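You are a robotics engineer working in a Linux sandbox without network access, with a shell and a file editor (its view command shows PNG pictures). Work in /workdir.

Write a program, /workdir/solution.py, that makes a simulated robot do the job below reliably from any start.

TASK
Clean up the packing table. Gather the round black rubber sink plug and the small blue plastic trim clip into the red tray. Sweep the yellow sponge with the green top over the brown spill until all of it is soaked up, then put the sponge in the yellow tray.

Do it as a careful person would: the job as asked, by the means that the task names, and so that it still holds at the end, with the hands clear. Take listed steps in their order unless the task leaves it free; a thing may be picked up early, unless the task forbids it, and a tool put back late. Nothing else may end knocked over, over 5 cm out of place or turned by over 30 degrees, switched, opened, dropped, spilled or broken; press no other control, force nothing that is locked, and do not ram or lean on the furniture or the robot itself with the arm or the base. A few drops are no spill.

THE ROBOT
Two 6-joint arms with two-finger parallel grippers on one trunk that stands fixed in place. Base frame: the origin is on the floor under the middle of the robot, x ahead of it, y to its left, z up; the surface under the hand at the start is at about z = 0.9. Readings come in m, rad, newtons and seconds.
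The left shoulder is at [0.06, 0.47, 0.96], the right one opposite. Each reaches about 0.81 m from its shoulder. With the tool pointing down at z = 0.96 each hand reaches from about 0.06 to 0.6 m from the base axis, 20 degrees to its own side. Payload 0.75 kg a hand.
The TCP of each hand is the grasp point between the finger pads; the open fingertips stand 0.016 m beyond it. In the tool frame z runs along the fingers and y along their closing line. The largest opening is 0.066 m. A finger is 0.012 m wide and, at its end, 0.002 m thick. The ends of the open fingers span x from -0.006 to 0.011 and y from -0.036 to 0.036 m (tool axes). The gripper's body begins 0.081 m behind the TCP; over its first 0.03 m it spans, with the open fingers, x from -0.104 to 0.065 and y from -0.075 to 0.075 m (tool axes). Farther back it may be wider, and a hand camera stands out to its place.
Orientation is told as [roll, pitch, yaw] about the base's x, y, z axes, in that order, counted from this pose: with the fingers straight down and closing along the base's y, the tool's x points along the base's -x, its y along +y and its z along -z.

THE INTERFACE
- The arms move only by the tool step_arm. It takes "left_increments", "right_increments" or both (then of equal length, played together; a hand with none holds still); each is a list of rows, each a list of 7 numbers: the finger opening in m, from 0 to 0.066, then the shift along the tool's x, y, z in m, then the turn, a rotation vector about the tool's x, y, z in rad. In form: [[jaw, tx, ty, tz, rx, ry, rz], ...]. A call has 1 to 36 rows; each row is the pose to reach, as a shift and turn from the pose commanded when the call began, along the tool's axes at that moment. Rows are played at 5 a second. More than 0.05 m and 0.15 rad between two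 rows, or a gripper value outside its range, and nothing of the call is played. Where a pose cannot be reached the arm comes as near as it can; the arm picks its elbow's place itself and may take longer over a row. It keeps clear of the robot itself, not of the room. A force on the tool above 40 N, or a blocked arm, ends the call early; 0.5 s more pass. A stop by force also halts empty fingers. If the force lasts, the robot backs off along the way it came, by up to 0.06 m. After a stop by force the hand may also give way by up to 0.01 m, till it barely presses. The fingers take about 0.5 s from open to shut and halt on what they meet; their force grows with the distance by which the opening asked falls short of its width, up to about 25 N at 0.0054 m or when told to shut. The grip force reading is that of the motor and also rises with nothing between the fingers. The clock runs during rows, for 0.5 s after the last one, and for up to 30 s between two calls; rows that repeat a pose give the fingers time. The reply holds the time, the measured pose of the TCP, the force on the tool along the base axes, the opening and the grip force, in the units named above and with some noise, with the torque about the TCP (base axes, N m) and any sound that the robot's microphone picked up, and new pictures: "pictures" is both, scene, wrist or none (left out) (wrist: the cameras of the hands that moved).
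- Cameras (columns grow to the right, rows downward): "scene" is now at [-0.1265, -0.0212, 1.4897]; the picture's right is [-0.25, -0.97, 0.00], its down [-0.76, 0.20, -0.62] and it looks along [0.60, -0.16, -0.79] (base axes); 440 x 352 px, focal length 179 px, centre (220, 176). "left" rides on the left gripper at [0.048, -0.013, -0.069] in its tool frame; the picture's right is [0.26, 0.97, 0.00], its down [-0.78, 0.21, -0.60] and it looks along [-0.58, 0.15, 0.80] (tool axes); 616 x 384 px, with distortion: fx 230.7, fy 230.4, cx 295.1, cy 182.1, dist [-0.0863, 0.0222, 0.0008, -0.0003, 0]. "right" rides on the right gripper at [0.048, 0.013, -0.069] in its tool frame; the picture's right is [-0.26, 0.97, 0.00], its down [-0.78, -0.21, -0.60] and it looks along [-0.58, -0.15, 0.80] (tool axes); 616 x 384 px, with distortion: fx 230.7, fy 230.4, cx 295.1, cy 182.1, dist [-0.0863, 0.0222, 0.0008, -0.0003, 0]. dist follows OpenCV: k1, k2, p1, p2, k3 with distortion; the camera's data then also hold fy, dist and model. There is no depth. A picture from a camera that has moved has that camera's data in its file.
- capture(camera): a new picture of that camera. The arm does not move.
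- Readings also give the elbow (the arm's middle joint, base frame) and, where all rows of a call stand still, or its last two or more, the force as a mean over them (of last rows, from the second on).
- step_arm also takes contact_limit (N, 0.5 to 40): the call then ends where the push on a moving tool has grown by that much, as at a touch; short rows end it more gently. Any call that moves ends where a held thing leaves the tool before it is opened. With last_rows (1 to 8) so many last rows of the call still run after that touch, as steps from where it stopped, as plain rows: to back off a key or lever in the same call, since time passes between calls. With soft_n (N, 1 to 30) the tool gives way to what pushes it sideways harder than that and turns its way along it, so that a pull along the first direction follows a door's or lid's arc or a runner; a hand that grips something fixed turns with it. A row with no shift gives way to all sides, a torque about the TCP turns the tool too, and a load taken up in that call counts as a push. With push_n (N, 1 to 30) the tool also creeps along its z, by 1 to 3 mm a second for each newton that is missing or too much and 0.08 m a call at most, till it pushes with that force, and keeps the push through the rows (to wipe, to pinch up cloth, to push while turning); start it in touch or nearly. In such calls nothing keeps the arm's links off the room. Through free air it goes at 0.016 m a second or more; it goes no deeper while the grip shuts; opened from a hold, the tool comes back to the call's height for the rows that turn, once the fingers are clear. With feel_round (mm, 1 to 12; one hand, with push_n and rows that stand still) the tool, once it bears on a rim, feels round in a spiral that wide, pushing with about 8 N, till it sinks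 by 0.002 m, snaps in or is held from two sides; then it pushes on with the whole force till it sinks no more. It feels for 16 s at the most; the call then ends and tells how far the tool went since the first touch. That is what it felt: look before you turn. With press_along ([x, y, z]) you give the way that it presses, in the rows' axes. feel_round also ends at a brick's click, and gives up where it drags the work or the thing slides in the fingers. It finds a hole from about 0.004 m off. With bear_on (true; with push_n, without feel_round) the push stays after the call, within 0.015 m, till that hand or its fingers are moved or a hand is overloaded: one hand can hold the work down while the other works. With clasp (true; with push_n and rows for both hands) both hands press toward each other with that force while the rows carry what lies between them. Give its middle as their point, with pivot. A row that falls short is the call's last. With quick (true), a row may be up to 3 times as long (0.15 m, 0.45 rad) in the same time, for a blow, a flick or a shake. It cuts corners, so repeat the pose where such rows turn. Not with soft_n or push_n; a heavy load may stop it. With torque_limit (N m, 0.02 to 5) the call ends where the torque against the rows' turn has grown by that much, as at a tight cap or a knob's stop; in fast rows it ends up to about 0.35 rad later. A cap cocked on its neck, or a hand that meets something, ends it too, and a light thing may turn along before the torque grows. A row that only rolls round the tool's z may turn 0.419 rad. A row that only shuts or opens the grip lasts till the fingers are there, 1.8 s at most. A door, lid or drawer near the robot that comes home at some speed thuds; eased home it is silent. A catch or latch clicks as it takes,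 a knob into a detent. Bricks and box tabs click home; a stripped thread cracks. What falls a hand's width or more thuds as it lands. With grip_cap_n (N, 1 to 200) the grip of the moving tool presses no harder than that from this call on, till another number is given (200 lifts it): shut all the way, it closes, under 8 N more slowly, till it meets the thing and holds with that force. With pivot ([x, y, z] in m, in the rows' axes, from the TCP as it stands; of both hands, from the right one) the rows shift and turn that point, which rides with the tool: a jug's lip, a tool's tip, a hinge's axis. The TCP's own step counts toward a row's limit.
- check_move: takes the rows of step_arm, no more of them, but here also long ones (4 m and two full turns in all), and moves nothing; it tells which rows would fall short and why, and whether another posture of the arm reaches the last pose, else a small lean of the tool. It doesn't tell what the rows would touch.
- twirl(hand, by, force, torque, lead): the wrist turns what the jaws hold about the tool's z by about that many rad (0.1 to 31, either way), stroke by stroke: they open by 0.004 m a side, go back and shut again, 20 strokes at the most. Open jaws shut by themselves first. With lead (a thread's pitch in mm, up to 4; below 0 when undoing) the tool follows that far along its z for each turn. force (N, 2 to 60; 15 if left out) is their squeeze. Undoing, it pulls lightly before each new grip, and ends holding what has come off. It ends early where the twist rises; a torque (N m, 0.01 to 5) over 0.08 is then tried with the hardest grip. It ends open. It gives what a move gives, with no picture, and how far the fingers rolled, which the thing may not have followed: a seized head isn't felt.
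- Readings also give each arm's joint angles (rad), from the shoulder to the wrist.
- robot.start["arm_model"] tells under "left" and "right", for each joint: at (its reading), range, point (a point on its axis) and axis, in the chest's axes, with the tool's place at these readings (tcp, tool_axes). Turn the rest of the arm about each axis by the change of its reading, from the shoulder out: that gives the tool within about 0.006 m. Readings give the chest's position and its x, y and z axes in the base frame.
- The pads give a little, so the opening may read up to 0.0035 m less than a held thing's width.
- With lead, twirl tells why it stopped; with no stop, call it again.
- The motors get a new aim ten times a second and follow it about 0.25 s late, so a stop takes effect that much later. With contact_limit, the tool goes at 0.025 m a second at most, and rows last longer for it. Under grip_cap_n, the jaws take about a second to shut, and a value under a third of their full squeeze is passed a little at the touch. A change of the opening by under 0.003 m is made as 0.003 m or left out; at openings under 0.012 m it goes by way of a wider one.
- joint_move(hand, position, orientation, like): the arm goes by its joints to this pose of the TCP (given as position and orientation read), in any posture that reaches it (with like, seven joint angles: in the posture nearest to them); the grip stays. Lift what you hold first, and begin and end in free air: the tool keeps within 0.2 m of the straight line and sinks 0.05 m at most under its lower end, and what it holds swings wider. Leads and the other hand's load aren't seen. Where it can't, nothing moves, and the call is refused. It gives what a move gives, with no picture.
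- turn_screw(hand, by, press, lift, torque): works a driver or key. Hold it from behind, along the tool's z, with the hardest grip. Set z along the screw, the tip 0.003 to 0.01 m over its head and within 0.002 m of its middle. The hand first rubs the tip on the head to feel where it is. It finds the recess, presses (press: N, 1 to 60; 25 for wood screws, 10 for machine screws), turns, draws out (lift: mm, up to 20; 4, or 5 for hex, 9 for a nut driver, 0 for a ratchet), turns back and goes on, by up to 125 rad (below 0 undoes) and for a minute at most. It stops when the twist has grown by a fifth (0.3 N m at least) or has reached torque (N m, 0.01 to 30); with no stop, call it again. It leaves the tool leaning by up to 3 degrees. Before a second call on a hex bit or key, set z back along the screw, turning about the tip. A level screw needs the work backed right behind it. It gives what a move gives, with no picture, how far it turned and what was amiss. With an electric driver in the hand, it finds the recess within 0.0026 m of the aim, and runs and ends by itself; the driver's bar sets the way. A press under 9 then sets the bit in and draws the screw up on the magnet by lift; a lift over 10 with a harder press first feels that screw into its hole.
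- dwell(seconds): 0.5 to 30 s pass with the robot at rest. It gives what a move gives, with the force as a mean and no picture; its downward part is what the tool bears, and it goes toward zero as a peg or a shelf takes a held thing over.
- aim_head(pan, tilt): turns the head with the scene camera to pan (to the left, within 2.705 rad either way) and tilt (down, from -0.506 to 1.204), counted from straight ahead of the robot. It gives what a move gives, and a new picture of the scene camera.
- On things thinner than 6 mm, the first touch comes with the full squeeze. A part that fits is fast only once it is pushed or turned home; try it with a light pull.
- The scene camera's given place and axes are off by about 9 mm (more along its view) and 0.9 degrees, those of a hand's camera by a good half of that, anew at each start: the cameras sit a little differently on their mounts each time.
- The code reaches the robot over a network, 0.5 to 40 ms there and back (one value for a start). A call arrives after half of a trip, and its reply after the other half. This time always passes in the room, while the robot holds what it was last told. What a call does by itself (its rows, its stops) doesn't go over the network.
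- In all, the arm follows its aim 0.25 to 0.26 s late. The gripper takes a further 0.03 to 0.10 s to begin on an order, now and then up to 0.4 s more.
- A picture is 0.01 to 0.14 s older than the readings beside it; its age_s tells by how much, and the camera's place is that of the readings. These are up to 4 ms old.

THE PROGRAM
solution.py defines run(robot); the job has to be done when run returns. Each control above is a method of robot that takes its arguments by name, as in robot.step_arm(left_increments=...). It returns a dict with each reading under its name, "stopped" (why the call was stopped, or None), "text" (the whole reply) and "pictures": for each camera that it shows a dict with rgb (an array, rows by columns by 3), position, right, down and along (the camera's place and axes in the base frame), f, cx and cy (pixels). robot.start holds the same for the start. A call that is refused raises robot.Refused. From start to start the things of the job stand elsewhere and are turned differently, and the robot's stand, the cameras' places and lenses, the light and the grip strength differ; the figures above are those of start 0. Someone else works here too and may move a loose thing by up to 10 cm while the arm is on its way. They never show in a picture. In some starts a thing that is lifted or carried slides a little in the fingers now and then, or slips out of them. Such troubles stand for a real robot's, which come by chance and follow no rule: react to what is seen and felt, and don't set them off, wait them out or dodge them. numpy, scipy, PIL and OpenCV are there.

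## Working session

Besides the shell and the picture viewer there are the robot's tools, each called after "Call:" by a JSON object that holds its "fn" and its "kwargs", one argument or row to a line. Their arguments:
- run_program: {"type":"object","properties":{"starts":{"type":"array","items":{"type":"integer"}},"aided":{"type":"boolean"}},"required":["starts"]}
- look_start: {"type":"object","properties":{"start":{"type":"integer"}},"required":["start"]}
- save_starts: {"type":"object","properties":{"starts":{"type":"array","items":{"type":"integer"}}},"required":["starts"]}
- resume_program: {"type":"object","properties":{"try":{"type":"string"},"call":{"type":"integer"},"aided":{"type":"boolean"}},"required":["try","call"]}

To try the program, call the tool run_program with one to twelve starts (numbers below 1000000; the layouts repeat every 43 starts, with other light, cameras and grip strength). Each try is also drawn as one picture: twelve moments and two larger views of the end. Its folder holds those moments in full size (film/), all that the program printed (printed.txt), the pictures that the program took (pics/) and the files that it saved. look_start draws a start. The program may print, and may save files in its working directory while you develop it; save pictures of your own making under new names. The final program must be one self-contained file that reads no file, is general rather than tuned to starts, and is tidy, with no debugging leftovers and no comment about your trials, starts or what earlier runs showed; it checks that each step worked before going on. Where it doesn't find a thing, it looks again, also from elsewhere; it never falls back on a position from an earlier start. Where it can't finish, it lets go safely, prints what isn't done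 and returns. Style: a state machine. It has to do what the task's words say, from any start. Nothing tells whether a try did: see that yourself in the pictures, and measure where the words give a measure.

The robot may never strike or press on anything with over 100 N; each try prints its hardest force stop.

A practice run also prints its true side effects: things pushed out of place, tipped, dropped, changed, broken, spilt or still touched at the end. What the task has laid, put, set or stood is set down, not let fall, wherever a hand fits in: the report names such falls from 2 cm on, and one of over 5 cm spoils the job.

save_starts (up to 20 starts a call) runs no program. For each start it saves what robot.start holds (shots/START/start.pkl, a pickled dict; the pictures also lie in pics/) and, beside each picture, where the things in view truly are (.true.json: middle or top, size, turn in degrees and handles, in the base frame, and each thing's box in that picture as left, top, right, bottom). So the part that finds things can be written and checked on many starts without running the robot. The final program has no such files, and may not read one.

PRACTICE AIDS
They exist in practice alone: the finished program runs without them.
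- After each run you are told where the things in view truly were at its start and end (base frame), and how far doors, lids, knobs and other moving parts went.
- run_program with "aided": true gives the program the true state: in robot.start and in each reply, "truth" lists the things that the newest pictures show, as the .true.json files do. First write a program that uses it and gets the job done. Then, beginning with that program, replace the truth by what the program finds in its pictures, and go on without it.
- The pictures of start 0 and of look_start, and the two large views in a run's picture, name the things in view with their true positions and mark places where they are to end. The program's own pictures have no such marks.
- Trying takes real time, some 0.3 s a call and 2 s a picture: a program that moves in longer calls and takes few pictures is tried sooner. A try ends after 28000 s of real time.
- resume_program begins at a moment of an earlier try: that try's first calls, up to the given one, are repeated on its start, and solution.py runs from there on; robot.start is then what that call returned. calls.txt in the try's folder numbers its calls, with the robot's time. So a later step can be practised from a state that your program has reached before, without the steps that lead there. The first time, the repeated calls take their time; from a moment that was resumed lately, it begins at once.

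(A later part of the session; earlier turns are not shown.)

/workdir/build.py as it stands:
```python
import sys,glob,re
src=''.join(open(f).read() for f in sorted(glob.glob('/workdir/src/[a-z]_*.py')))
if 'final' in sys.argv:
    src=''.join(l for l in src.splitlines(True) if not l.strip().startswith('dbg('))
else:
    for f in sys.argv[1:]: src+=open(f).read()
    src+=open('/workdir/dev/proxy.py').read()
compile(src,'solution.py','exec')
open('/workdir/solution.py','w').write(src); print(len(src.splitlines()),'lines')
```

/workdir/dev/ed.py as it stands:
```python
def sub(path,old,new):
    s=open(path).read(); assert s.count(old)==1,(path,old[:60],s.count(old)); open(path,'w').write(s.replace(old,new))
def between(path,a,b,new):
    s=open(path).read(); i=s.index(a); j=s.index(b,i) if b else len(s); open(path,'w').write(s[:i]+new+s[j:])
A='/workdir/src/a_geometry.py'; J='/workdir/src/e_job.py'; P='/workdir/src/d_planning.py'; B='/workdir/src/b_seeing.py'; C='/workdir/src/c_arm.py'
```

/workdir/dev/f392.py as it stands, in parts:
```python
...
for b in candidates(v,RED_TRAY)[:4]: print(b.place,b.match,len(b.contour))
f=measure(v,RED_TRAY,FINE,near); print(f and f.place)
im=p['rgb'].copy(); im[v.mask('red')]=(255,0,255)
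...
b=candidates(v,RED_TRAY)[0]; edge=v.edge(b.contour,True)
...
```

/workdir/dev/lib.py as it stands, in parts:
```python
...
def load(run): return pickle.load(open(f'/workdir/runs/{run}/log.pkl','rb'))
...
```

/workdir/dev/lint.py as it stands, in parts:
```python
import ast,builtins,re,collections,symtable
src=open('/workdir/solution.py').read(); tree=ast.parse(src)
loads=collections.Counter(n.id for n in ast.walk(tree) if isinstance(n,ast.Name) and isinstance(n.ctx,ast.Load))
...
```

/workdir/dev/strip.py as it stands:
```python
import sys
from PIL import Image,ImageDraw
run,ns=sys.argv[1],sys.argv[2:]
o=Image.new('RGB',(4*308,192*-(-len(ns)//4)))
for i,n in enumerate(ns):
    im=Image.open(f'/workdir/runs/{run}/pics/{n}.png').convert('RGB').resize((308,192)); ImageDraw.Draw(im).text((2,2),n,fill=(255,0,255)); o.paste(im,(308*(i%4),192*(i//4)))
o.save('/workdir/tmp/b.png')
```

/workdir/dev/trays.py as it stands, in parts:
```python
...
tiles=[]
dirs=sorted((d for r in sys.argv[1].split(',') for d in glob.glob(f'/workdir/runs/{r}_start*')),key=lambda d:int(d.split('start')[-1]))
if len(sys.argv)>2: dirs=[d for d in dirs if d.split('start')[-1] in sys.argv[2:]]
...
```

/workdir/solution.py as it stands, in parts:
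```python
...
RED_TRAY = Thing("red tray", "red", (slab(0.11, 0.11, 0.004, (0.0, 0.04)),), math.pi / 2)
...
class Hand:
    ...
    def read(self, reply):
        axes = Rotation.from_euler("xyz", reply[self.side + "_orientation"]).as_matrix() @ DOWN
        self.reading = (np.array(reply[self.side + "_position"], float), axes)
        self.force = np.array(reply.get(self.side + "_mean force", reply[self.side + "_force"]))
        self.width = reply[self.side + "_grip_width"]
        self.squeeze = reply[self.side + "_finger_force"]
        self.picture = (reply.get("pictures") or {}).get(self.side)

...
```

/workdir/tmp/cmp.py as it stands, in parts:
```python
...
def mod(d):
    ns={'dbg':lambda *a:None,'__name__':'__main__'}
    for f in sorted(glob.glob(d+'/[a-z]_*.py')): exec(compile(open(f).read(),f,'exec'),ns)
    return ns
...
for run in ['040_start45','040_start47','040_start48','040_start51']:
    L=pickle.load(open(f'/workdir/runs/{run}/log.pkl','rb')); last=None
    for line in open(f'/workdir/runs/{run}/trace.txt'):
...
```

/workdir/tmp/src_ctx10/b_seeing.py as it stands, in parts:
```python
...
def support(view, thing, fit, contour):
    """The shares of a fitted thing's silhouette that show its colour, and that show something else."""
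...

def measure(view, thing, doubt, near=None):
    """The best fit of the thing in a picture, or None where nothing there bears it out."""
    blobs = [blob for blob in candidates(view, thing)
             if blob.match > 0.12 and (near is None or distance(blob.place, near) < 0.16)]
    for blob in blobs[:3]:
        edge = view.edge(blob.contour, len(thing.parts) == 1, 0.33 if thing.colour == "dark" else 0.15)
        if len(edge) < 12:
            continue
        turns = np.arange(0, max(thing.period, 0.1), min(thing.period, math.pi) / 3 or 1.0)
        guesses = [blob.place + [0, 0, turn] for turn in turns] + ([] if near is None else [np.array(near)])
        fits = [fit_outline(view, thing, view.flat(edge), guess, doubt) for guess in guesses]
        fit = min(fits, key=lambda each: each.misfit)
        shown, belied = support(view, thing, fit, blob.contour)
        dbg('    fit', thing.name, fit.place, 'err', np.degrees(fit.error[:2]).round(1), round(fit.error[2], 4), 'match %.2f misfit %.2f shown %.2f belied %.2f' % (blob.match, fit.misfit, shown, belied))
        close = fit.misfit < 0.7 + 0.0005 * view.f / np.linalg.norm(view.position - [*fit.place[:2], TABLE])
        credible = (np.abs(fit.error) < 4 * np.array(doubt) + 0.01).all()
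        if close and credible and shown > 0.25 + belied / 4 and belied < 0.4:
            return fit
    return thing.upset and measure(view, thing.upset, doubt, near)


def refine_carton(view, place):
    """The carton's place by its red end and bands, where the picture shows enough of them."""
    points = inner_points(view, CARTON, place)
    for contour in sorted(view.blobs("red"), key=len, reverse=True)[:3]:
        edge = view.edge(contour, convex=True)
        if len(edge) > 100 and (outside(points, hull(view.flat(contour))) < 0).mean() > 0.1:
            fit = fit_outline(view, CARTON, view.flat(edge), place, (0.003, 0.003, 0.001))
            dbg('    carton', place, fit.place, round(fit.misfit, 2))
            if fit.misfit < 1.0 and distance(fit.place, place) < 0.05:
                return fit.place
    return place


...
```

```bash
cd /workdir; python3 - <<'E'
exec(open('/workdir/dev/ed.py').read())
sub(B,"fit = min(fits, key=lambda each: each.misfit)\n","fit = min(fits, key=lambda each: each.misfit + support(view, thing, each, blob.contour)[1])\n")
E
python3 dev/f392.py | sed -n 3,4p
cat > dev/replay.py <<'E'
import sys,glob,pickle,re,io,contextlib,numpy as np
new=open('/workdir/src/b_seeing.py').read(); new=new[new.index('def measure('):new.index('def refine_carton')].replace('measure(','measure2(')
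class Fake:
    class Refused(Exception): pass
    def __init__(s,log): s.log=log; s.k=0; s.start=log[0][2]
    def __getattr__(s,n):
        def g(**k):
            s.k+=1
            if s.k>=len(s.log) or s.log[s.k][0]!=n: raise KeyboardInterrupt
            return s.log[s.k][2]
        return g
for d in sorted(d for r in sys.argv[1:] for d in glob.glob(f'/workdir/runs/{r}_start*')):
    g={'__name__':'builtins'}; exec(open(d+'/solution.py').read(),g); exec(new,g)
    old=g['measure']; fake=Fake(pickle.load(open(d+'/log.pkl','rb'))); n=[0]; out=[]
    def both(view,thing,doubt,near=None):
        a=old(view,thing,doubt,near); b=g['measure2'](view,thing,doubt,near); n[0]+=1
        if (a is None)!=(b is None): out.append((fake.k,thing.name,a and a.place,b and b.place))
        elif a is not None:
            dd=np.linalg.norm((a.place-b.place)[:2]); da=abs(g['wrap'](a.place[2]-b.place[2],a.shape.period)) if a.shape.period else 0
            if dd>0.0015 or da>0.05 or np.abs(a.error-b.error)[:2].max()>0.02: out.append((fake.k,thing.name,a.place,a.error,round(a.misfit,2),b.place,b.error,round(b.misfit,2)))
        return a
    g['measure']=both
    try:
        with contextlib.redirect_stdout(io.StringIO()): g['_main'](fake)
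    except KeyboardInterrupt: out.append(('diverged',fake.k))
    print(d.split('/')[-1],n[0],'fits',flush=True)
    for o in out: print('   ',*o,flush=True)
E
(OMP_NUM_THREADS=1 python3 dev/replay.py 070 066 > tmp/r1.txt 2>&1 &) ; OMP_NUM_THREADS=1 timeout 570 python3 dev/replay.py 068 065 > tmp/r2.txt 2>&1; cat tmp/r1.txt tmp/r2.txt | cut -c1-220
```

```text
    fit red tray [0.4311 0.0762 1.3271] err [0.2 2.2] 0.0033 match 0.54 misfit 0.46 shown 0.65 belied 0.12
[0.4311 0.0762 1.3271]
Traceback (most recent call last):
  File "/workdir/dev/replay.py", line 24, in <module>
    with contextlib.redirect_stdout(io.StringIO()): g['_main'](fake)
                                                    ~~~~~~~~~~^^^^^^
  File "<string>", line 1546, in run
  File "<string>", line 1050, in run
  File "<string>", line 1218, in find_part
  File "<string>", line 1189, in search
  File "<string>", line 1176, in locate
  File "<string>", line 730, in see
  File "/workdir/dev/replay.py", line 16, in both
    a=old(view,thing,doubt,near); b=g['measure2'](view,thing,doubt,near); n[0]+=1
                                    ~~~~~~~~~~~~~^^^^^^^^^^^^^^^^^^^^^^^
  File "<string>", line 12, in measure2
  File "<string>", line 12, in <lambda>
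TypeError: support() takes 3 positional arguments but 4 were given
```

```bash
cd /workdir; cat tmp/r1.txt | cut -c1-200; pkill -f replay.py; for r in 066 068 070; do grep -h "^def support" runs/${r}_start*/solution.py | uniq -c; done; (OMP_NUM_THREADS=1 python3 dev/replay.py 070 > tmp/r1.txt 2>&1 &) ; OMP_NUM_THREADS=1 timeout 570 python3 dev/replay.py 068 > tmp/r2.txt 2>&1; sleep 15; cat tmp/r1.txt tmp/r2.txt | cut -c1-220
```

```text
     12 def support(view, thing, fit, contour):
     12 def support(view, thing, fit, contour):
     12 def support(view, thing, fit, contour):
070_start380 44 fits
    137 sponge [ 0.5697 -0.0417  1.3079] [ 0.0287 -0.0192 -0.0048] 0.09 [ 0.5758 -0.0366  2.8829] [-0.0634  0.0011  0.0085] 0.16
    137 sponge [ 0.5697 -0.0417  1.3079] [ 0.0287 -0.0192 -0.0048] 0.09 [ 0.5758 -0.0366  2.8829] [-0.0634  0.0011  0.0085] 0.16
070_start381 46 fits
070_start382 47 fits
070_start383 49 fits
070_start384 42 fits
070_start385 42 fits
070_start386 46 fits
070_start387 50 fits
070_start388 49 fits
070_start389 45 fits
070_start390 46 fits
    22 red tray [ 0.4255  0.1337 -0.4433] [-0.0014  0.0003 -0.0001] 0.13 [0.428  0.1302 1.1287] [-0.0051 -0.0041  0.0025] 0.13
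070_start391 46 fits
068_start368 43 fits
068_start369 52 fits
068_start370 49 fits
068_start371 49 fits
068_start372 60 fits
068_start373 46 fits
068_start374 49 fits
    151 sponge [ 0.6569 -0.0679  1.9466] [ 0.0318 -0.0501 -0.0012] 0.26 [ 0.6761 -0.0746  3.6108] [-0.0392 -0.0069 -0.0039] 0.26
068_start375 44 fits
    150 sponge [ 0.659  -0.1371  0.4577] [-0.0038  0.0001 -0.0047] 0.17 [ 0.6704 -0.1393  5.1946] [-0.0734  0.0983  0.0083] 0.19
    150 sponge [ 0.659  -0.1371  0.4577] [-0.0038  0.0001 -0.0047] 0.17 [ 0.6704 -0.1393  5.1946] [-0.0734  0.0983  0.0083] 0.19
068_start376 46 fits
    134 sponge [ 0.6634 -0.1849 -0.0198] [ 0.0122  0.0036 -0.0039] 0.09 [ 0.6703 -0.1902  1.5824] [-0.0162  0.1395  0.0129] 0.16
    134 sponge [ 0.6634 -0.1849 -0.0198] [ 0.0122  0.0036 -0.0039] 0.09 [ 0.6703 -0.1902  1.5824] [-0.0162  0.1395  0.0129] 0.16
068_start377 54 fits
068_start378 44 fits
068_start379 45 fits
```

```bash
cd /workdir; python3 - <<'E'
exec(open('/workdir/dev/ed.py').read())
sub(B,"        fit = min(fits, key=lambda each: each.misfit + support(view, thing, each, blob.contour)[1])\n",
"""        if thing is RED_TRAY:  # Where the fingers hide much of its outline, a wrong place can suit the rest.
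            fits = [each for each in fits if support(view, thing, each, blob.contour)[1] < 0.25] or fits
        fit = min(fits, key=lambda each: each.misfit)
""")
E
python3 dev/f392.py | sed -n 3,4p; (OMP_NUM_THREADS=1 python3 dev/replay.py 070 > tmp/r1.txt 2>&1 &) ; OMP_NUM_THREADS=1 timeout 570 python3 dev/replay.py 068 > tmp/r2.txt 2>&1; sleep 10; cat tmp/r1.txt tmp/r2.txt | cut -c1-220 | tr '\n' ';'; python3 build.py final; python3 dev/lint.py | grep -v "\[\]"; cp solution.py tmp/final_v3.py; diff tmp/final_v2.py solution.py
```

```text
    fit red tray [0.4311 0.0762 1.3271] err [0.2 2.2] 0.0033 match 0.54 misfit 0.46 shown 0.65 belied 0.12
[0.4311 0.0762 1.3271]
070_start380 44 fits;070_start381 46 fits;070_start382 47 fits;070_start383 49 fits;070_start384 42 fits;070_start385 42 fits;070_start386 46 fits;070_start387 50 fits;070_start388 49 fits;070_start389 45 fits;070_start390 46 fits;070_start391 46 fits;068_start368 43 fits;068_start369 52 fits;068_start370 49 fits;068_start371 49 fits;068_start372 60 fits;068_start373 46 fits;068_start374 49 fits;068_start375 44 fits;068_start376 46 fits;068_start377 54 fits;068_start378 44 fits;068_start379 45 fits;1541 lines
unused top ['run']
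stored never read set()
363a364,365
>         if thing is RED_TRAY:  # Where the fingers hide much of its outline, a wrong place can suit the rest.
>             fits = [each for each in fits if support(view, thing, each, blob.contour)[1] < 0.25] or fits
```

Call:
{"fn": "run_program", "kwargs": {
  "starts": [404,405,406,407,408,409,410,411,412,413,414,415]
}}

```text
start 404: the program ran to its end; ended at 260 s after 146 calls; force stops 0; side effects: none; picture: runs/073_start404/film.png
truly, at the start (base frame, m): trim clip middle [0.336, 0.311, 0.909], turned -5.0 degrees; parts tray middle [0.451, 0.25, 0.92], turned -137.0 degrees; sink plug middle [0.627, 0.201, 0.91], turned -107.0 degrees; sponge middle [0.353, -0.188, 0.916]; parts tray middle [0.544, -0.135, 0.915], turned -25.0 degrees; brake pad box middle [0.38, -0.35, 0.937], turned -86.0 degrees
truly, at the end (base frame, m): trim clip middle [0.434, 0.259, 0.913], turned -44.0 degrees; parts tray middle [0.447, 0.251, 0.92], turned -137.0 degrees; sink plug middle [0.477, 0.253, 0.914], turned -87.0 degrees; sponge middle [0.543, -0.131, 0.92]; parts tray middle [0.544, -0.135, 0.915], turned -25.0 degrees; fuel filter box middle [0.38, -0.53, 0.97], turned -98.0 degrees; brake pad box middle [0.38, -0.35, 0.937], turned -86.0 degrees; parts tray middle [0.37, -0.75, 0.93], turned -90.0 degrees
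truly, parts that move: top packing table drawer slides from 0 (shut) to 336 (open) mm: 0 at the start, 0 to 0 on the way, 0 at the end; scanner clear key slides from 0 (shut) to 4 (open) mm: -0 at the start, -0 to -0 on the way, -0 at the end; second packing table drawer slides from 0 (shut) to 336 (open) mm: 0 at the start, 0 to 0 on the way, 0 at the end
The job is done.

start 405: the program ran to its end; ended at 300 s after 169 calls; force stops 0; side effects: none; picture: runs/073_start405/film.png
truly, at the start (base frame, m): trim clip middle [0.31, 0.103, 0.909], turned 83.0 degrees; parts tray middle [0.42, 0.102, 0.92], turned 136.0 degrees; sink plug middle [0.642, 0.207, 0.91], turned -97.0 degrees; sponge middle [0.381, -0.245, 0.916]; parts tray middle [0.577, -0.169, 0.915], turned 113.0 degrees; brake pad box middle [0.38, -0.4, 0.937], turned -86.0 degrees
truly, at the end (base frame, m): trim clip middle [0.407, 0.103, 0.913], turned 141.0 degrees; parts tray middle [0.422, 0.102, 0.92], turned 136.0 degrees; sink plug middle [0.424, 0.069, 0.914], turned -156.0 degrees; sponge middle [0.581, -0.17, 0.92]; parts tray middle [0.577, -0.169, 0.915], turned 113.0 degrees; fuel filter box middle [0.38, -0.58, 0.97], turned -98.0 degrees; brake pad box middle [0.38, -0.4, 0.937], turned -86.0 degrees; parts tray middle [0.37, -0.8, 0.93], turned -90.0 degrees
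truly, parts that move: top packing table drawer slides from 0 (shut) to 336 (open) mm: 0 at the start, 0 to 0 on the way, 0 at the end; scanner clear key slides from 0 (shut) to 4 (open) mm: -0 at the start, -0 to -0 on the way, -0 at the end; second packing table drawer slides from 0 (shut) to 336 (open) mm: 0 at the start, 0 to 0 on the way, 0 at the end
The job is done.

start 406: the program ran to its end; ended at 277 s after 152 calls; force stops 0; side effects: none; picture: runs/073_start406/film.png
truly, at the start (base frame, m): trim clip middle [0.483, 0.371, 0.909], turned -132.0 degrees; parts tray middle [0.383, 0.127, 0.92], turned 178.0 degrees; sink plug middle [0.503, 0.118, 0.91], turned 5.0 degrees; sponge middle [0.379, -0.186, 0.916]; parts tray middle [0.575, -0.059, 0.915], turned 32.0 degrees; brake pad box middle [0.43, -0.35, 0.937], turned -86.0 degrees
truly, at the end (base frame, m): trim clip middle [0.378, 0.152, 0.913], turned 81.0 degrees; parts tray middle [0.38, 0.127, 0.92], turned 178.0 degrees; sink plug middle [0.399, 0.11, 0.914], turned -16.0 degrees; sponge middle [0.575, -0.057, 0.92]; parts tray middle [0.575, -0.059, 0.915], turned 32.0 degrees; fuel filter box middle [0.43, -0.53, 0.97], turned -98.0 degrees; brake pad box middle [0.43, -0.35, 0.937], turned -86.0 degrees; parts tray middle [0.42, -0.75, 0.93], turned -90.0 degrees
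truly, parts that move: top packing table drawer slides from 0 (shut) to 336 (open) mm: 0 at the start, 0 to 0 on the way, 0 at the end; second packing table drawer slides from 0 (shut) to 336 (open) mm: 0 at the start, 0 to 0 on the way, 0 at the end
PICK_PART: the trim clip is not where it was
The job is done.

start 407: the program ran to its end; ended at 269 s after 146 calls; force stops 0; side effects: none; picture: runs/073_start407/film.png
truly, at the start (base frame, m): trim clip middle [0.479, 0.193, 0.909], turned 127.0 degrees; parts tray middle [0.417, 0.072, 0.92], turned -140.0 degrees; sink plug middle [0.566, 0.021, 0.91], turned 89.0 degrees; sponge middle [0.46, -0.298, 0.916]; parts tray middle [0.62, -0.147, 0.915], turned 144.0 degrees; brake pad box middle [0.38, -0.45, 0.937], turned -86.0 degrees
truly, at the end (base frame, m): trim clip middle [0.402, 0.099, 0.913], turned 138.0 degrees; parts tray middle [0.415, 0.074, 0.92], turned -140.0 degrees; sink plug middle [0.421, 0.056, 0.914], turned 53.0 degrees; sponge middle [0.624, -0.143, 0.92]; parts tray middle [0.62, -0.147, 0.915], turned 143.0 degrees; brake pad box middle [0.38, -0.45, 0.937], turned -86.0 degrees; fuel filter box middle [0.38, -0.63, 0.97], turned -98.0 degrees
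truly, parts that move: top packing table drawer slides from 0 (shut) to 336 (open) mm: 0 at the start, 0 to 0 on the way, 0 at the end; scanner clear key slides from 0 (shut) to 4 (open) mm: -0 at the start, -0 to -0 on the way, -0 at the end; second packing table drawer slides from 0 (shut) to 336 (open) mm: 0 at the start, 0 to 0 on the way, 0 at the end
The job is done.

start 408: the program ran to its end; ended at 292 s after 171 calls; force stops 0; side effects: none; picture: runs/073_start408/film.png
truly, at the start (base frame, m): trim clip middle [0.38, 0.125, 0.909], turned -7.0 degrees; parts tray middle [0.488, 0.161, 0.92], turned -89.0 degrees; sink plug middle [0.538, -0.017, 0.91], turned 109.0 degrees; sponge middle [0.432, -0.273, 0.916]; parts tray middle [0.562, -0.161, 0.915], turned -98.0 degrees; brake pad box middle [0.38, -0.45, 0.937], turned -86.0 degrees
truly, at the end (base frame, m): trim clip middle [0.469, 0.167, 0.913], turned -5.0 degrees; parts tray middle [0.493, 0.162, 0.92], turned -89.0 degrees; sink plug middle [0.506, 0.146, 0.914], turned 83.0 degrees; sponge middle [0.562, -0.162, 0.92]; parts tray middle [0.562, -0.161, 0.915], turned -98.0 degrees; brake pad box middle [0.38, -0.45, 0.937], turned -86.0 degrees; fuel filter box middle [0.38, -0.63, 0.97], turned -98.0 degrees
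truly, parts that move: top packing table drawer slides from 0 (shut) to 336 (open) mm: 0 at the start, 0 to 0 on the way, 0 at the end; second packing table drawer slides from 0 (shut) to 336 (open) mm: 0 at the start, 0 to 0 on the way, 0 at the end
The job is done.

start 409: the program ran to its end; ended at 422 s after 249 calls; force stops 0; side effects: none; picture: runs/073_start409/film.png
truly, at the start (base frame, m): trim clip middle [0.366, 0.198, 0.909], turned -159.0 degrees; parts tray middle [0.423, 0.079, 0.92], turned -157.0 degrees; sink plug middle [0.655, 0.194, 0.91], turned 164.0 degrees; sponge middle [0.448, -0.155, 0.916]; parts tray middle [0.637, -0.135, 0.915], turned 11.0 degrees; brake pad box middle [0.43, -0.4, 0.937], turned -86.0 degrees
truly, at the end (base frame, m): trim clip middle [0.399, 0.13, 0.913], turned 121.0 degrees; parts tray middle [0.415, 0.109, 0.92], turned -155.0 degrees; sink plug middle [0.431, 0.102, 0.914], turned 153.0 degrees; sponge middle [0.634, -0.133, 0.92]; parts tray middle [0.637, -0.135, 0.915], turned 11.0 degrees; fuel filter box middle [0.43, -0.58, 0.97], turned -98.0 degrees; brake pad box middle [0.43, -0.4, 0.937], turned -86.0 degrees; parts tray middle [0.42, -0.8, 0.93], turned -90.0 degrees
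truly, parts that move: top packing table drawer slides from 0 (shut) to 336 (open) mm: 0 at the start, 0 to 0 on the way, 0 at the end; scanner clear key slides from 0 (shut) to 4 (open) mm: -0 at the start, -0 to -0 on the way, -0 at the end; second packing table drawer slides from 0 (shut) to 336 (open) mm: 0 at the start, 0 to 0 on the way, 0 at the end
SET_DOWN_PART: the sink plug met something above the tray's floor
SET_DOWN_PART: the sink plug met something above the tray's floor
SET_DOWN_PART: the sink plug met something above the tray's floor
SET_DOWN_PART: the sink plug met something above the tray's floor
SET_DOWN_PART: the red tray is not where it was
SET_DOWN_PART: the sink plug met something above the tray's floor
SET_DOWN_PART: the red tray is not where it was
SET_DOWN_PART: the sink plug met something above the tray's floor
The job is done.

start 410: the program ran to its end; ended at 281 s after 153 calls; force stops 0; side effects: none; picture: runs/073_start410/film.png
truly, at the start (base frame, m): trim clip middle [0.322, 0.262, 0.909], turned -142.0 degrees; parts tray middle [0.472, 0.12, 0.92], turned 94.0 degrees; sink plug middle [0.658, 0.244, 0.91], turned 44.0 degrees; sponge middle [0.301, -0.133, 0.916]; parts tray middle [0.561, -0.082, 0.915], turned 67.0 degrees; fuel filter box middle [0.38, -0.53, 0.97], turned -98.0 degrees; brake pad box middle [0.38, -0.35, 0.937], turned -86.0 degrees; parts tray middle [0.37, -0.75, 0.93], turned -90.0 degrees
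truly, at the end (base frame, m): trim clip middle [0.449, 0.128, 0.913], turned -172.0 degrees; parts tray middle [0.476, 0.123, 0.92], turned 94.0 degrees; sink plug middle [0.491, 0.115, 0.914], turned 23.0 degrees; sponge middle [0.559, -0.078, 0.92]; parts tray middle [0.561, -0.082, 0.915], turned 67.0 degrees; fuel filter box middle [0.38, -0.53, 0.97], turned -98.0 degrees; brake pad box middle [0.38, -0.35, 0.937], turned -86.0 degrees; parts tray middle [0.37, -0.75, 0.93], turned -90.0 degrees
truly, parts that move: top packing table drawer slides from 0 (shut) to 336 (open) mm: 0 at the start, 0 to 0 on the way, 0 at the end; second packing table drawer slides from 0 (shut) to 336 (open) mm: 0 at the start, 0 to 0 on the way, 0 at the end
PICK_PART: the sink plug is not where it was
The job is done.

start 411: the program ran to its end; ended at 266 s after 148 calls; force stops 0; side effects: none; picture: runs/073_start411/film.png
truly, at the start (base frame, m): trim clip middle [0.508, 0.309, 0.909], turned 138.0 degrees; parts tray middle [0.375, 0.093, 0.92], turned 33.0 degrees; sink plug middle [0.629, 0.077, 0.91], turned 65.0 degrees; sponge middle [0.362, -0.218, 0.916]; parts tray middle [0.634, -0.143, 0.915], turned -92.0 degrees; brake pad box middle [0.43, -0.4, 0.937], turned -86.0 degrees
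truly, at the end (base frame, m): trim clip middle [0.353, 0.11, 0.913], turned 127.0 degrees; parts tray middle [0.373, 0.093, 0.92], turned 32.0 degrees; sink plug middle [0.388, 0.092, 0.914], turned 88.0 degrees; sponge middle [0.64, -0.147, 0.92]; parts tray middle [0.634, -0.143, 0.915], turned -92.0 degrees; fuel filter box middle [0.43, -0.58, 0.97], turned -98.0 degrees; brake pad box middle [0.43, -0.4, 0.937], turned -86.0 degrees; parts tray middle [0.42, -0.8, 0.93], turned -90.0 degrees
truly, parts that move: top packing table drawer slides from 0 (shut) to 336 (open) mm: 0 at the start, 0 to 0 on the way, 0 at the end; scanner clear key slides from 0 (shut) to 4 (open) mm: -0 at the start, -0 to -0 on the way, -0 at the end; second packing table drawer slides from 0 (shut) to 336 (open) mm: 0 at the start, 0 to 0 on the way, 0 at the end
The job is done.

start 412: the program ran to its end; ended at 282 s after 164 calls; force stops 0; side effects: none; picture: runs/073_start412/film.png
truly, at the start (base frame, m): trim clip middle [0.534, 0.175, 0.909], turned 143.0 degrees; parts tray middle [0.404, 0.092, 0.92], turned -123.0 degrees; sink plug middle [0.494, 0.27, 0.91], turned -140.0 degrees; sponge middle [0.374, -0.249, 0.916]; parts tray middle [0.552, -0.193, 0.915], turned -170.0 degrees; brake pad box middle [0.43, -0.4, 0.937], turned -86.0 degrees
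truly, at the end (base frame, m): trim clip middle [0.377, 0.106, 0.913], turned 156.0 degrees; parts tray middle [0.403, 0.103, 0.92], turned -119.0 degrees; sink plug middle [0.414, 0.08, 0.914], turned 165.0 degrees; sponge middle [0.55, -0.191, 0.92]; parts tray middle [0.552, -0.193, 0.915], turned -170.0 degrees; fuel filter box middle [0.43, -0.58, 0.97], turned -98.0 degrees; brake pad box middle [0.43, -0.4, 0.937], turned -86.0 degrees; parts tray middle [0.42, -0.8, 0.93], turned -90.0 degrees
truly, parts that move: top packing table drawer slides from 0 (shut) to 336 (open) mm: 0 at the start, 0 to 0 on the way, 0 at the end; scanner clear key slides from 0 (shut) to 4 (open) mm: -0 at the start, -0 to -0 on the way, -0 at the end; second packing table drawer slides from 0 (shut) to 336 (open) mm: 0 at the start, 0 to 0 on the way, 0 at the end
PICK_PART: the sink plug is not where it was
The job is done.

start 413: the program ran to its end; ended at 275 s after 153 calls; force stops 0; side effects: none; picture: runs/073_start413/film.png
truly, at the start (base frame, m): trim clip middle [0.428, 0.298, 0.909], turned 86.0 degrees; parts tray middle [0.421, 0.144, 0.92], turned -158.0 degrees; sink plug middle [0.546, 0.17, 0.91], turned -168.0 degrees; sponge middle [0.387, -0.178, 0.916]; parts tray middle [0.547, -0.08, 0.915], turned -100.0 degrees; brake pad box middle [0.38, -0.35, 0.937], turned -86.0 degrees
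truly, at the end (base frame, m): trim clip middle [0.409, 0.164, 0.913], turned 114.0 degrees; parts tray middle [0.425, 0.147, 0.92], turned -158.0 degrees; sink plug middle [0.446, 0.135, 0.914], turned -178.0 degrees; sponge middle [0.546, -0.076, 0.92]; parts tray middle [0.547, -0.08, 0.915], turned -100.0 degrees; fuel filter box middle [0.38, -0.53, 0.97], turned -98.0 degrees; brake pad box middle [0.38, -0.35, 0.937], turned -86.0 degrees; parts tray middle [0.37, -0.75, 0.93], turned -90.0 degrees
truly, parts that move: top packing table drawer slides from 0 (shut) to 336 (open) mm: 0 at the start, 0 to 0 on the way, 0 at the end; second packing table drawer slides from 0 (shut) to 336 (open) mm: 0 at the start, 0 to 0 on the way, 0 at the end
The job is done.

start 414: the program ran to its end; ended at 278 s after 169 calls; force stops 0; side effects: none; picture: runs/073_start414/film.png
truly, at the start (base frame, m): trim clip middle [0.327, 0.188, 0.909], turned 85.0 degrees; parts tray middle [0.396, 0.082, 0.92], turned -172.0 degrees; sink plug middle [0.702, 0.094, 0.91], turned -43.0 degrees; sponge middle [0.348, -0.189, 0.916]; parts tray middle [0.584, -0.227, 0.915], turned -29.0 degrees; brake pad box middle [0.43, -0.4, 0.937], turned -86.0 degrees
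truly, at the end (base frame, m): trim clip middle [0.399, 0.113, 0.913], turned 99.0 degrees; parts tray middle [0.397, 0.08, 0.92], turned -171.0 degrees; sink plug middle [0.403, 0.069, 0.914], turned -48.0 degrees; sponge middle [0.587, -0.228, 0.92]; parts tray middle [0.583, -0.227, 0.915], turned -29.0 degrees; fuel filter box middle [0.43, -0.58, 0.97], turned -98.0 degrees; brake pad box middle [0.43, -0.4, 0.937], turned -86.0 degrees; parts tray middle [0.42, -0.8, 0.93], turned -90.0 degrees
truly, parts that move: top packing table drawer slides from 0 (shut) to 336 (open) mm: 0 at the start, 0 to 0 on the way, 0 at the end; scanner clear key slides from 0 (shut) to 4 (open) mm: -0 at the start, -0 to -0 on the way, -0 at the end; second packing table drawer slides from 0 (shut) to 336 (open) mm: 0 at the start, 0 to 0 on the way, 0 at the end
The job is done.

start 415: the program ran to its end; ended at 350 s after 183 calls; force stops 0; side effects: none; picture: runs/073_start415/film.png
truly, at the start (base frame, m): parts tray middle [0.483, -0.137, 0.92], turned 96.0 degrees; sink plug middle [0.644, -0.133, 0.91], turned 51.0 degrees; sponge middle [0.415, -0.392, 0.916]; parts tray middle [0.676, -0.3, 0.915], turned -136.0 degrees; brake pad box middle [0.43, -0.6, 0.937], turned -86.0 degrees
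truly, at the end (base frame, m): trim clip middle [0.498, -0.146, 0.913], turned 148.0 degrees; parts tray middle [0.48, -0.139, 0.92], turned 94.0 degrees; sink plug middle [0.498, -0.109, 0.914], turned 77.0 degrees; sponge middle [0.671, -0.307, 0.92]; parts tray middle [0.675, -0.3, 0.915], turned -136.0 degrees; brake pad box middle [0.43, -0.6, 0.937], turned -86.0 degrees; fuel filter box middle [0.43, -0.78, 0.97], turned -98.0 degrees
truly, parts that move: top packing table drawer slides from 0 (shut) to 336 (open) mm: 0 at the start, 0 to 0 on the way, 0 at the end; second packing table drawer slides from 0 (shut) to 336 (open) mm: 0 at the start, 0 to 0 on the way, 0 at the end
The job is done.
```

```bash
cd /workdir; ls runs/073_start409/pics | grep png | head -30 | tr '\n' ' '; python3 dev/strip.py 073_start409 $(ls runs/073_start409/pics | grep left.png | sed 's/.png//' | sed -n 4,19p); cp tmp/b.png tmp/c.png
```

```text
000_left.png 000_right.png 000_scene.png 001_left.png 002_right.png 004_scene.png 005_left.png 006_left.png 008_left.png 009_left.png 021_left.png 038_left.png 051_left.png 053_left.png 065_left.png 067_left.png 080_left.png 082_left.png 083_left.png 084_left.png 086_left.png 098_left.png 099_left.png 101_left.png 102_left.png 103_left.png 116_left.png 117_left.png 132_left.png 133_left.png 
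```

View /workdir/tmp/c.png

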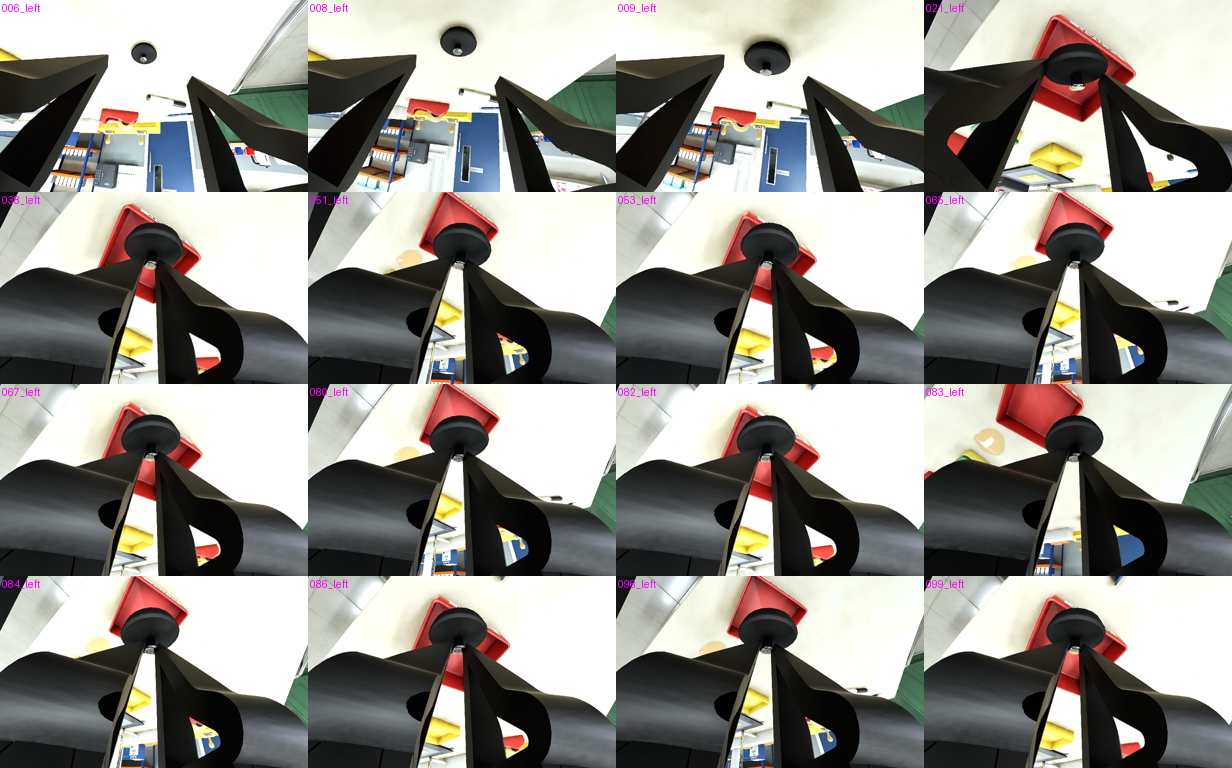

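```bash
cd /workdir; python3 build.py; awk '/STATE PICK_PART/{c++} c>=2' runs/070_start388/trace.txt | awk '/STATE FIND_PART/{exit} 1' | cut -c1-200 | grep -v "fit " | head -70
```

```text
1587 lines
STATE PICK_PART
    choose: slack 0.0350 room 0.0225 cost 0.0000
  #11 l t=28.5 n=6 p=[0.5558, 0.2476, 0.9998] o=[-0.053, -0.123, -0.414] F=[-23.3, 10.3, -8.3] w=0.066 ff=0.0 pic   
    see sink plug  [ 0.5556  0.248  -0.0271] twist [ 2.6  0.  -0. ] rise 0.0003
    choose: slack 0.0350 room 0.0231 cost 0.0000
  #12 l t=30.1 n=4 p=[0.5567, 0.247, 0.9557] o=[-0.051, -0.019, -0.421] F=[11.1, -4.0, 5.7] w=0.066 ff=0.1 pic   
    see sink plug  [ 0.5554  0.2479 -0.0158] twist [ 2.6 -0.  -0. ] rise 0.0016
  #13 l t=30.9 n=1 p=[0.5567, 0.2471, 0.9555] o=[-0.051, -0.017, -0.421] F=[10.53, -4.33, 5.75] w=0.066 ff=0.1 pic   
  #14 l t=32.0 n=3 p=[0.555, 0.2498, 0.9366] o=[-0.044, -0.002, -0.419] F=[19.07, -7.71, 4.04] w=0.066 ff=0.1 pic   
  #15 l t=33.2 n=3 p=[0.5547, 0.248, 0.9224] o=[-0.044, -0.007, -0.419] F=[23.18, -8.67, 2.47] w=0.066 ff=0.0 pic   
  #16 l t=34.3 n=3 p=[0.5547, 0.2478, 0.9184] o=[-0.04, -0.021, -0.426] F=[25.35, -10.15, 3.52] w=0.066 ff=0.1 pic   
  #17 l t=35.4 n=3 p=[0.5547, 0.2477, 0.9184] o=[-0.038, -0.024, -0.426] F=[23.18, -8.59, 6.42] w=0.066 ff=0.0 pic   
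  #18 l t=36.5 n=3 p=[0.5547, 0.2477, 0.9184] o=[-0.038, -0.028, -0.426] F=[20.82, -7.7, 8.17] w=0.066 ff=0.0 pic   
  #19 l t=37.6 n=3 p=[0.555, 0.2475, 0.9182] o=[-0.039, -0.033, -0.431] F=[17.06, -5.73, 11.02] w=0.0658 ff=0.1 pic   
  #20 l t=38.5 n=2 p=[0.5549, 0.2475, 0.9183] o=[-0.039, -0.033, -0.431] F=[14.7, -4.7, 7.8] w=0.0658 ff=0.1 pic   
    lowered, off [-0.0005 -0.0004  0.0039 -0.0108  0.0144  0.003 ]
  #21 l t=40.6 n=3 p=[0.5549, 0.2469, 0.9186] o=[-0.04, -0.035, -0.422] F=[-8.19, 4.39, -0.15] w=0.0433 ff=14.1 pic {'grip_cap_n': 15}  
  #22 l t=41.5 n=2 p=[0.5543, 0.2471, 0.9194] o=[-0.04, -0.031, -0.423] F=[-15.2, 6.9, -4.1] w=0.0438 ff=11.3 pic {'grip_cap_n': 10}  
STATE SET_DOWN_PART
  #23 l t=44.6 n=13 p=[0.4942, 0.112, 0.9907] o=[-0.042, -0.293, -0.675] F=[22.0, -16.76, 4.09] w=0.0438 ff=11.5 pic   
    see red tray  [0.5516 0.0664 2.2854] twist [ 2.7 -0.1  0. ] rise 0.0016
    choose: slack 0.0350 room 0.0005 cost -0.0051
  #24 l t=48.9 n=13 p=[0.574, 0.0651, 1.0103] o=[-0.103, -0.761, -0.024] F=[-17.84, 19.24, -5.14] w=0.0438 ff=11.4 pic   
  #25 l t=50.0 n=3 p=[0.5744, 0.0651, 0.9778] o=[-0.066, -0.723, -0.026] F=[-18.7, 19.8, -5.2] w=0.0438 ff=11.6 pic   
  #26 l t=51.1 n=3 p=[0.5761, 0.0633, 0.9727] o=[-0.07, -0.73, -0.022] F=[2.26, -2.43, 5.81] w=0.0438 ff=11.1 pic   
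  #27 l t=52.2 n=3 p=[0.5744, 0.0636, 0.9618] o=[-0.058, -0.717, -0.038] F=[2.45, -4.24, 5.44] w=0.0438 ff=11.5 pic   
  #28 l t=53.3 n=3 p=[0.5761, 0.0615, 0.9606] o=[-0.078, -0.736, -0.019] F=[11.49, -15.0, 13.27] w=0.0438 ff=10.8 pic   
  #29 l t=54.2 n=2 p=[0.5758, 0.062, 0.9607] o=[-0.075, -0.737, -0.023] F=[-8.4, 6.6, 4.1] w=0.0438 ff=11.3 pic   
    lowered, off [ 0.0009 -0.0027  0.0321  0.0053  0.0174 -0.0118]
SETBACK the sink plug met something above the tray's floor
  #30 l t=55.1 n=2 p=[0.5732, 0.0651, 0.9676] o=[-0.049, -0.714, -0.038] F=[-17.8, 18.5, -4.5] w=0.0438 ff=11.8 pic   
STATE SET_DOWN_PART
  #31 l t=58.5 n=14 p=[0.4994, 0.1062, 0.9923] o=[-0.045, -0.34, -0.669] F=[17.79, -15.79, 1.17] w=0.0438 ff=11.4 pic   
    see red tray  [0.5415 0.0723 0.7073] twist [ 3.3  1.1 -0. ] rise -0.0031
    choose: slack 0.0350 room 0.0005 cost -0.0057
  #32 l t=62.5 n=12 p=[0.5652, 0.0725, 1.0151] o=[-0.101, -0.698, -0.03] F=[-13.1, 14.6, -2.4] w=0.0438 ff=11.3 pic   
  #33 l t=63.6 n=3 p=[0.5664, 0.0697, 0.9839] o=[-0.075, -0.665, -0.031] F=[-6.9, 7.1, 1.7] w=0.0438 ff=11.3 pic   
  #34 l t=64.7 n=3 p=[0.5663, 0.0691, 0.9775] o=[-0.077, -0.665, -0.03] F=[0.88, -0.58, 4.98] w=0.0438 ff=11.1 pic   
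  #35 l t=65.8 n=3 p=[0.5649, 0.07, 0.9658] o=[-0.066, -0.658, -0.043] F=[3.82, -3.73, 6.17] w=0.0438 ff=11.7 pic   
  #36 l t=66.9 n=3 p=[0.5655, 0.0695, 0.9573] o=[-0.08, -0.663, -0.028] F=[2.05, -1.91, 5.78] w=0.0438 ff=11.7 pic   
  #37 l t=68.0 n=3 p=[0.5653, 0.0694, 0.9485] o=[-0.074, -0.66, -0.033] F=[2.7, -3.16, 5.88] w=0.0438 ff=11.3 pic   
  #38 l t=69.1 n=3 p=[0.5662, 0.0704, 0.9392] o=[-0.065, -0.665, -0.04] F=[2.3, -3.45, 5.98] w=0.0438 ff=11.6 pic   
  #39 l t=70.2 n=3 p=[0.5661, 0.0708, 0.9354] o=[-0.064, -0.667, -0.038] F=[-0.26, -0.72, 5.93] w=0.0438 ff=12.1 pic   
  #40 l t=71.4 n=3 p=[0.5671, 0.0702, 0.9352] o=[-0.068, -0.674, -0.038] F=[2.69, -3.25, 8.75] w=0.0438 ff=11.4 pic   
  #41 l t=72.5 n=3 p=[0.5686, 0.0702, 0.9339] o=[-0.073, -0.682, -0.035] F=[4.23, -4.56, 9.56] w=0.0438 ff=11.7 pic   
  #42 l t=73.4 n=2 p=[0.5686, 0.0704, 0.9336] o=[-0.073, -0.682, -0.035] F=[4.5, -4.9, 8.2] w=0.0438 ff=11.3 pic   
    lowered, off [ 0.0027 -0.      0.0009 -0.0022  0.0203 -0.001 ]
  #43 l t=74.5 n=3 p=[0.567, 0.0703, 0.9268] o=[-0.069, -0.666, -0.035] F=[-0.38, 0.38, 4.2] w=0.0508 ff=0.0 pic   
  #44 l t=75.9 n=4 p=[0.5677, 0.0712, 0.9808] o=[-0.049, -0.665, -0.063] F=[4.6, -6.0, -5.7] w=0.0508 ff=0.2 pic   
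  #45 l t=76.8 n=1 p=[0.5682, 0.0713, 0.982] o=[-0.047, -0.669, -0.065] F=[11.22, -10.92, -2.41] w=0.0658 ff=0.1 pic   
```

Call:
{"fn": "run_program", "kwargs": {
  "starts": [409],
  "aided": true
}}

```text
start 409: the program ran to its end; ended at 333 s after 207 calls; force stops 0; side effects: none; picture: runs/074_start409/film.png
truly, at the start (base frame, m): trim clip middle [0.366, 0.198, 0.909], turned -159.0 degrees; parts tray middle [0.423, 0.079, 0.92], turned -157.0 degrees; sink plug middle [0.655, 0.194, 0.91], turned 164.0 degrees; sponge middle [0.448, -0.155, 0.916]; parts tray middle [0.637, -0.135, 0.915], turned 11.0 degrees; brake pad box middle [0.43, -0.4, 0.937], turned -86.0 degrees
truly, at the end (base frame, m): trim clip middle [0.423, 0.094, 0.913], turned 132.0 degrees; parts tray middle [0.427, 0.081, 0.92], turned -157.0 degrees; sink plug middle [0.459, 0.07, 0.914], turned 167.0 degrees; sponge middle [0.629, -0.138, 0.92]; parts tray middle [0.637, -0.136, 0.915], turned 11.0 degrees; fuel filter box middle [0.43, -0.58, 0.97], turned -98.0 degrees; brake pad box middle [0.43, -0.4, 0.937], turned -86.0 degrees; parts tray middle [0.42, -0.8, 0.93], turned -90.0 degrees
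truly, parts that move: top packing table drawer slides from 0 (shut) to 336 (open) mm: 0 at the start, 0 to 0 on the way, 0 at the end; second packing table drawer slides from 0 (shut) to 336 (open) mm: 0 at the start, 0 to 0 on the way, 0 at the end; scanner clear key slides from 0 (shut) to 4 (open) mm: -0 at the start, -0 to -0 on the way, -0 at the end
The job is done.
```

```bash
cd /workdir; cp tmp/final_v3.py solution.py; awk '/STATE PICK_PART/{c++} c>=1' runs/074_start409/trace.txt | awk '/STATE FIND_PART/{exit} 1' | cut -c1-180 | grep -v "fit " | head -64
```

```text
STATE PICK_PART
    choose: slack 0.0350 room 0.0450 cost 0.0055
  #6 l t=20.0 n=6 p=[0.617, 0.2098, 0.9838] o=[0.075, -0.529, -0.471] F=[4.8, -2.7, 6.1] w=0.066 ff=0.0 pic   
    see sink plug  [ 0.6618  0.1906 -0.1787] twist [-3.6 -1.4 -0.1] rise 0.0044
    choose: slack 0.0348 room 0.0430 cost 0.0057
  #7 l t=21.6 n=4 p=[0.6336, 0.202, 0.9441] o=[0.038, -0.515, -0.452] F=[-21.7, 9.3, -2.6] w=0.066 ff=0.0 pic   
    see sink plug  [ 0.6582  0.1929 -0.1843] twist [-1.8 -0.2 -0.1] rise 0.0047
  #8 l t=22.5 n=1 p=[0.6338, 0.202, 0.9443] o=[0.038, -0.515, -0.452] F=[-21.22, 9.64, -1.95] w=0.066 ff=0.0 pic   
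  #9 l t=23.6 n=3 p=[0.6527, 0.195, 0.9344] o=[0.035, -0.561, -0.451] F=[-22.65, 9.8, -2.15] w=0.066 ff=0.0 pic   
  #10 l t=24.8 n=3 p=[0.6557, 0.1937, 0.929] o=[0.031, -0.571, -0.449] F=[-1.84, 0.01, 4.04] w=0.066 ff=0.1 pic   
  #11 l t=25.9 n=3 p=[0.6533, 0.1957, 0.9205] o=[0.031, -0.556, -0.45] F=[5.56, -3.28, 6.29] w=0.066 ff=0.2 pic   
  #12 l t=27.1 n=3 p=[0.6536, 0.1954, 0.9167] o=[0.031, -0.556, -0.45] F=[5.19, -3.42, 6.11] w=0.066 ff=0.0 pic   
  #13 l t=28.2 n=3 p=[0.6545, 0.195, 0.9162] o=[0.032, -0.563, -0.45] F=[8.76, -4.07, 11.49] w=0.066 ff=0.1 pic   
  #14 l t=29.2 n=2 p=[0.6545, 0.195, 0.9162] o=[0.032, -0.563, -0.45] F=[10.7, -4.1, 11.3] w=0.066 ff=0.0 pic   
    lowered, off [ 0.0014 -0.0002  0.0042  0.0001  0.0046 -0.0003]
  #15 l t=31.1 n=3 p=[0.6521, 0.1901, 0.9157] o=[0.023, -0.566, -0.449] F=[5.45, -4.06, 8.54] w=0.0437 ff=13.6 pic {'grip_cap_n': 15}  
  #16 l t=32.1 n=2 p=[0.6511, 0.1918, 0.9158] o=[0.023, -0.552, -0.449] F=[-12.7, 4.6, -2.6] w=0.0437 ff=11.8 pic {'grip_cap_n': 10}  
STATE SET_DOWN_PART
  #17 l t=36.0 n=17 p=[0.4001, 0.106, 0.9923] o=[0.014, -0.017, -0.824] F=[17.02, -17.11, 2.61] w=0.0437 ff=10.8 pic   
    see red tray  [0.4324 0.0836 2.0025] twist [-1.8 -0.  -0.1] rise 0.0046
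    choose: slack 0.0350 room -0.0007 cost -0.0101
  #18 l t=41.2 n=12 p=[0.4596, 0.0747, 0.9883] o=[0.035, -0.613, -0.37] F=[9.7, -11.5, 3.8] w=0.0437 ff=11.1 pic   
  #19 l t=42.1 n=2 p=[0.4576, 0.0743, 0.9719] o=[0.03, -0.639, -0.37] F=[7.0, -6.5, 4.2] w=0.0437 ff=11.3 pic   
  #20 l t=43.3 n=3 p=[0.458, 0.0738, 0.9677] o=[0.028, -0.639, -0.365] F=[2.19, -1.8, 5.89] w=0.0437 ff=11.2 pic   
  #21 l t=44.4 n=3 p=[0.4576, 0.0733, 0.9582] o=[0.033, -0.63, -0.372] F=[1.79, -3.45, 6.38] w=0.0437 ff=11.5 pic   
  #22 l t=45.6 n=3 p=[0.4579, 0.0736, 0.9478] o=[0.04, -0.628, -0.377] F=[1.4, -1.91, 5.42] w=0.0437 ff=11.9 pic   
  #23 l t=46.7 n=3 p=[0.4578, 0.074, 0.9388] o=[0.04, -0.627, -0.377] F=[1.84, -3.57, 6.07] w=0.0437 ff=11.1 pic   
  #24 l t=47.9 n=3 p=[0.4578, 0.0728, 0.9288] o=[0.03, -0.632, -0.372] F=[1.43, -3.94, 6.28] w=0.0437 ff=11.1 pic   
  #25 l t=49.0 n=3 p=[0.459, 0.0731, 0.9225] o=[0.03, -0.64, -0.372] F=[1.18, -3.59, 8.74] w=0.0437 ff=10.9 pic   
  #26 l t=50.1 n=3 p=[0.4596, 0.0726, 0.9223] o=[0.03, -0.646, -0.373] F=[0.81, -3.43, 11.16] w=0.0437 ff=11.0 pic   
  #27 l t=51.1 n=2 p=[0.4597, 0.0726, 0.9222] o=[0.03, -0.646, -0.376] F=[-0.9, -1.4, 10.2] w=0.0437 ff=11.6 pic   
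    lowered, off [ 0.0015 -0.0015  0.0074 -0.0022  0.0173 -0.0062]
  #28 l t=53.3 n=3 p=[0.4598, 0.0724, 0.9225] o=[0.03, -0.648, -0.374] F=[-1.24, 2.31, -0.23] w=0.0508 ff=0.2 pic   
  #29 l t=54.9 n=5 p=[0.4578, 0.0758, 0.984] o=[0.064, -0.592, -0.391] F=[-1.2, 0.7, -8.8] w=0.0505 ff=0.1 pic   
  #30 l t=55.8 n=1 p=[0.4581, 0.0756, 0.9849] o=[0.063, -0.593, -0.389] F=[0.65, -1.72, -7.32] w=0.0657 ff=0.0 pic   
```

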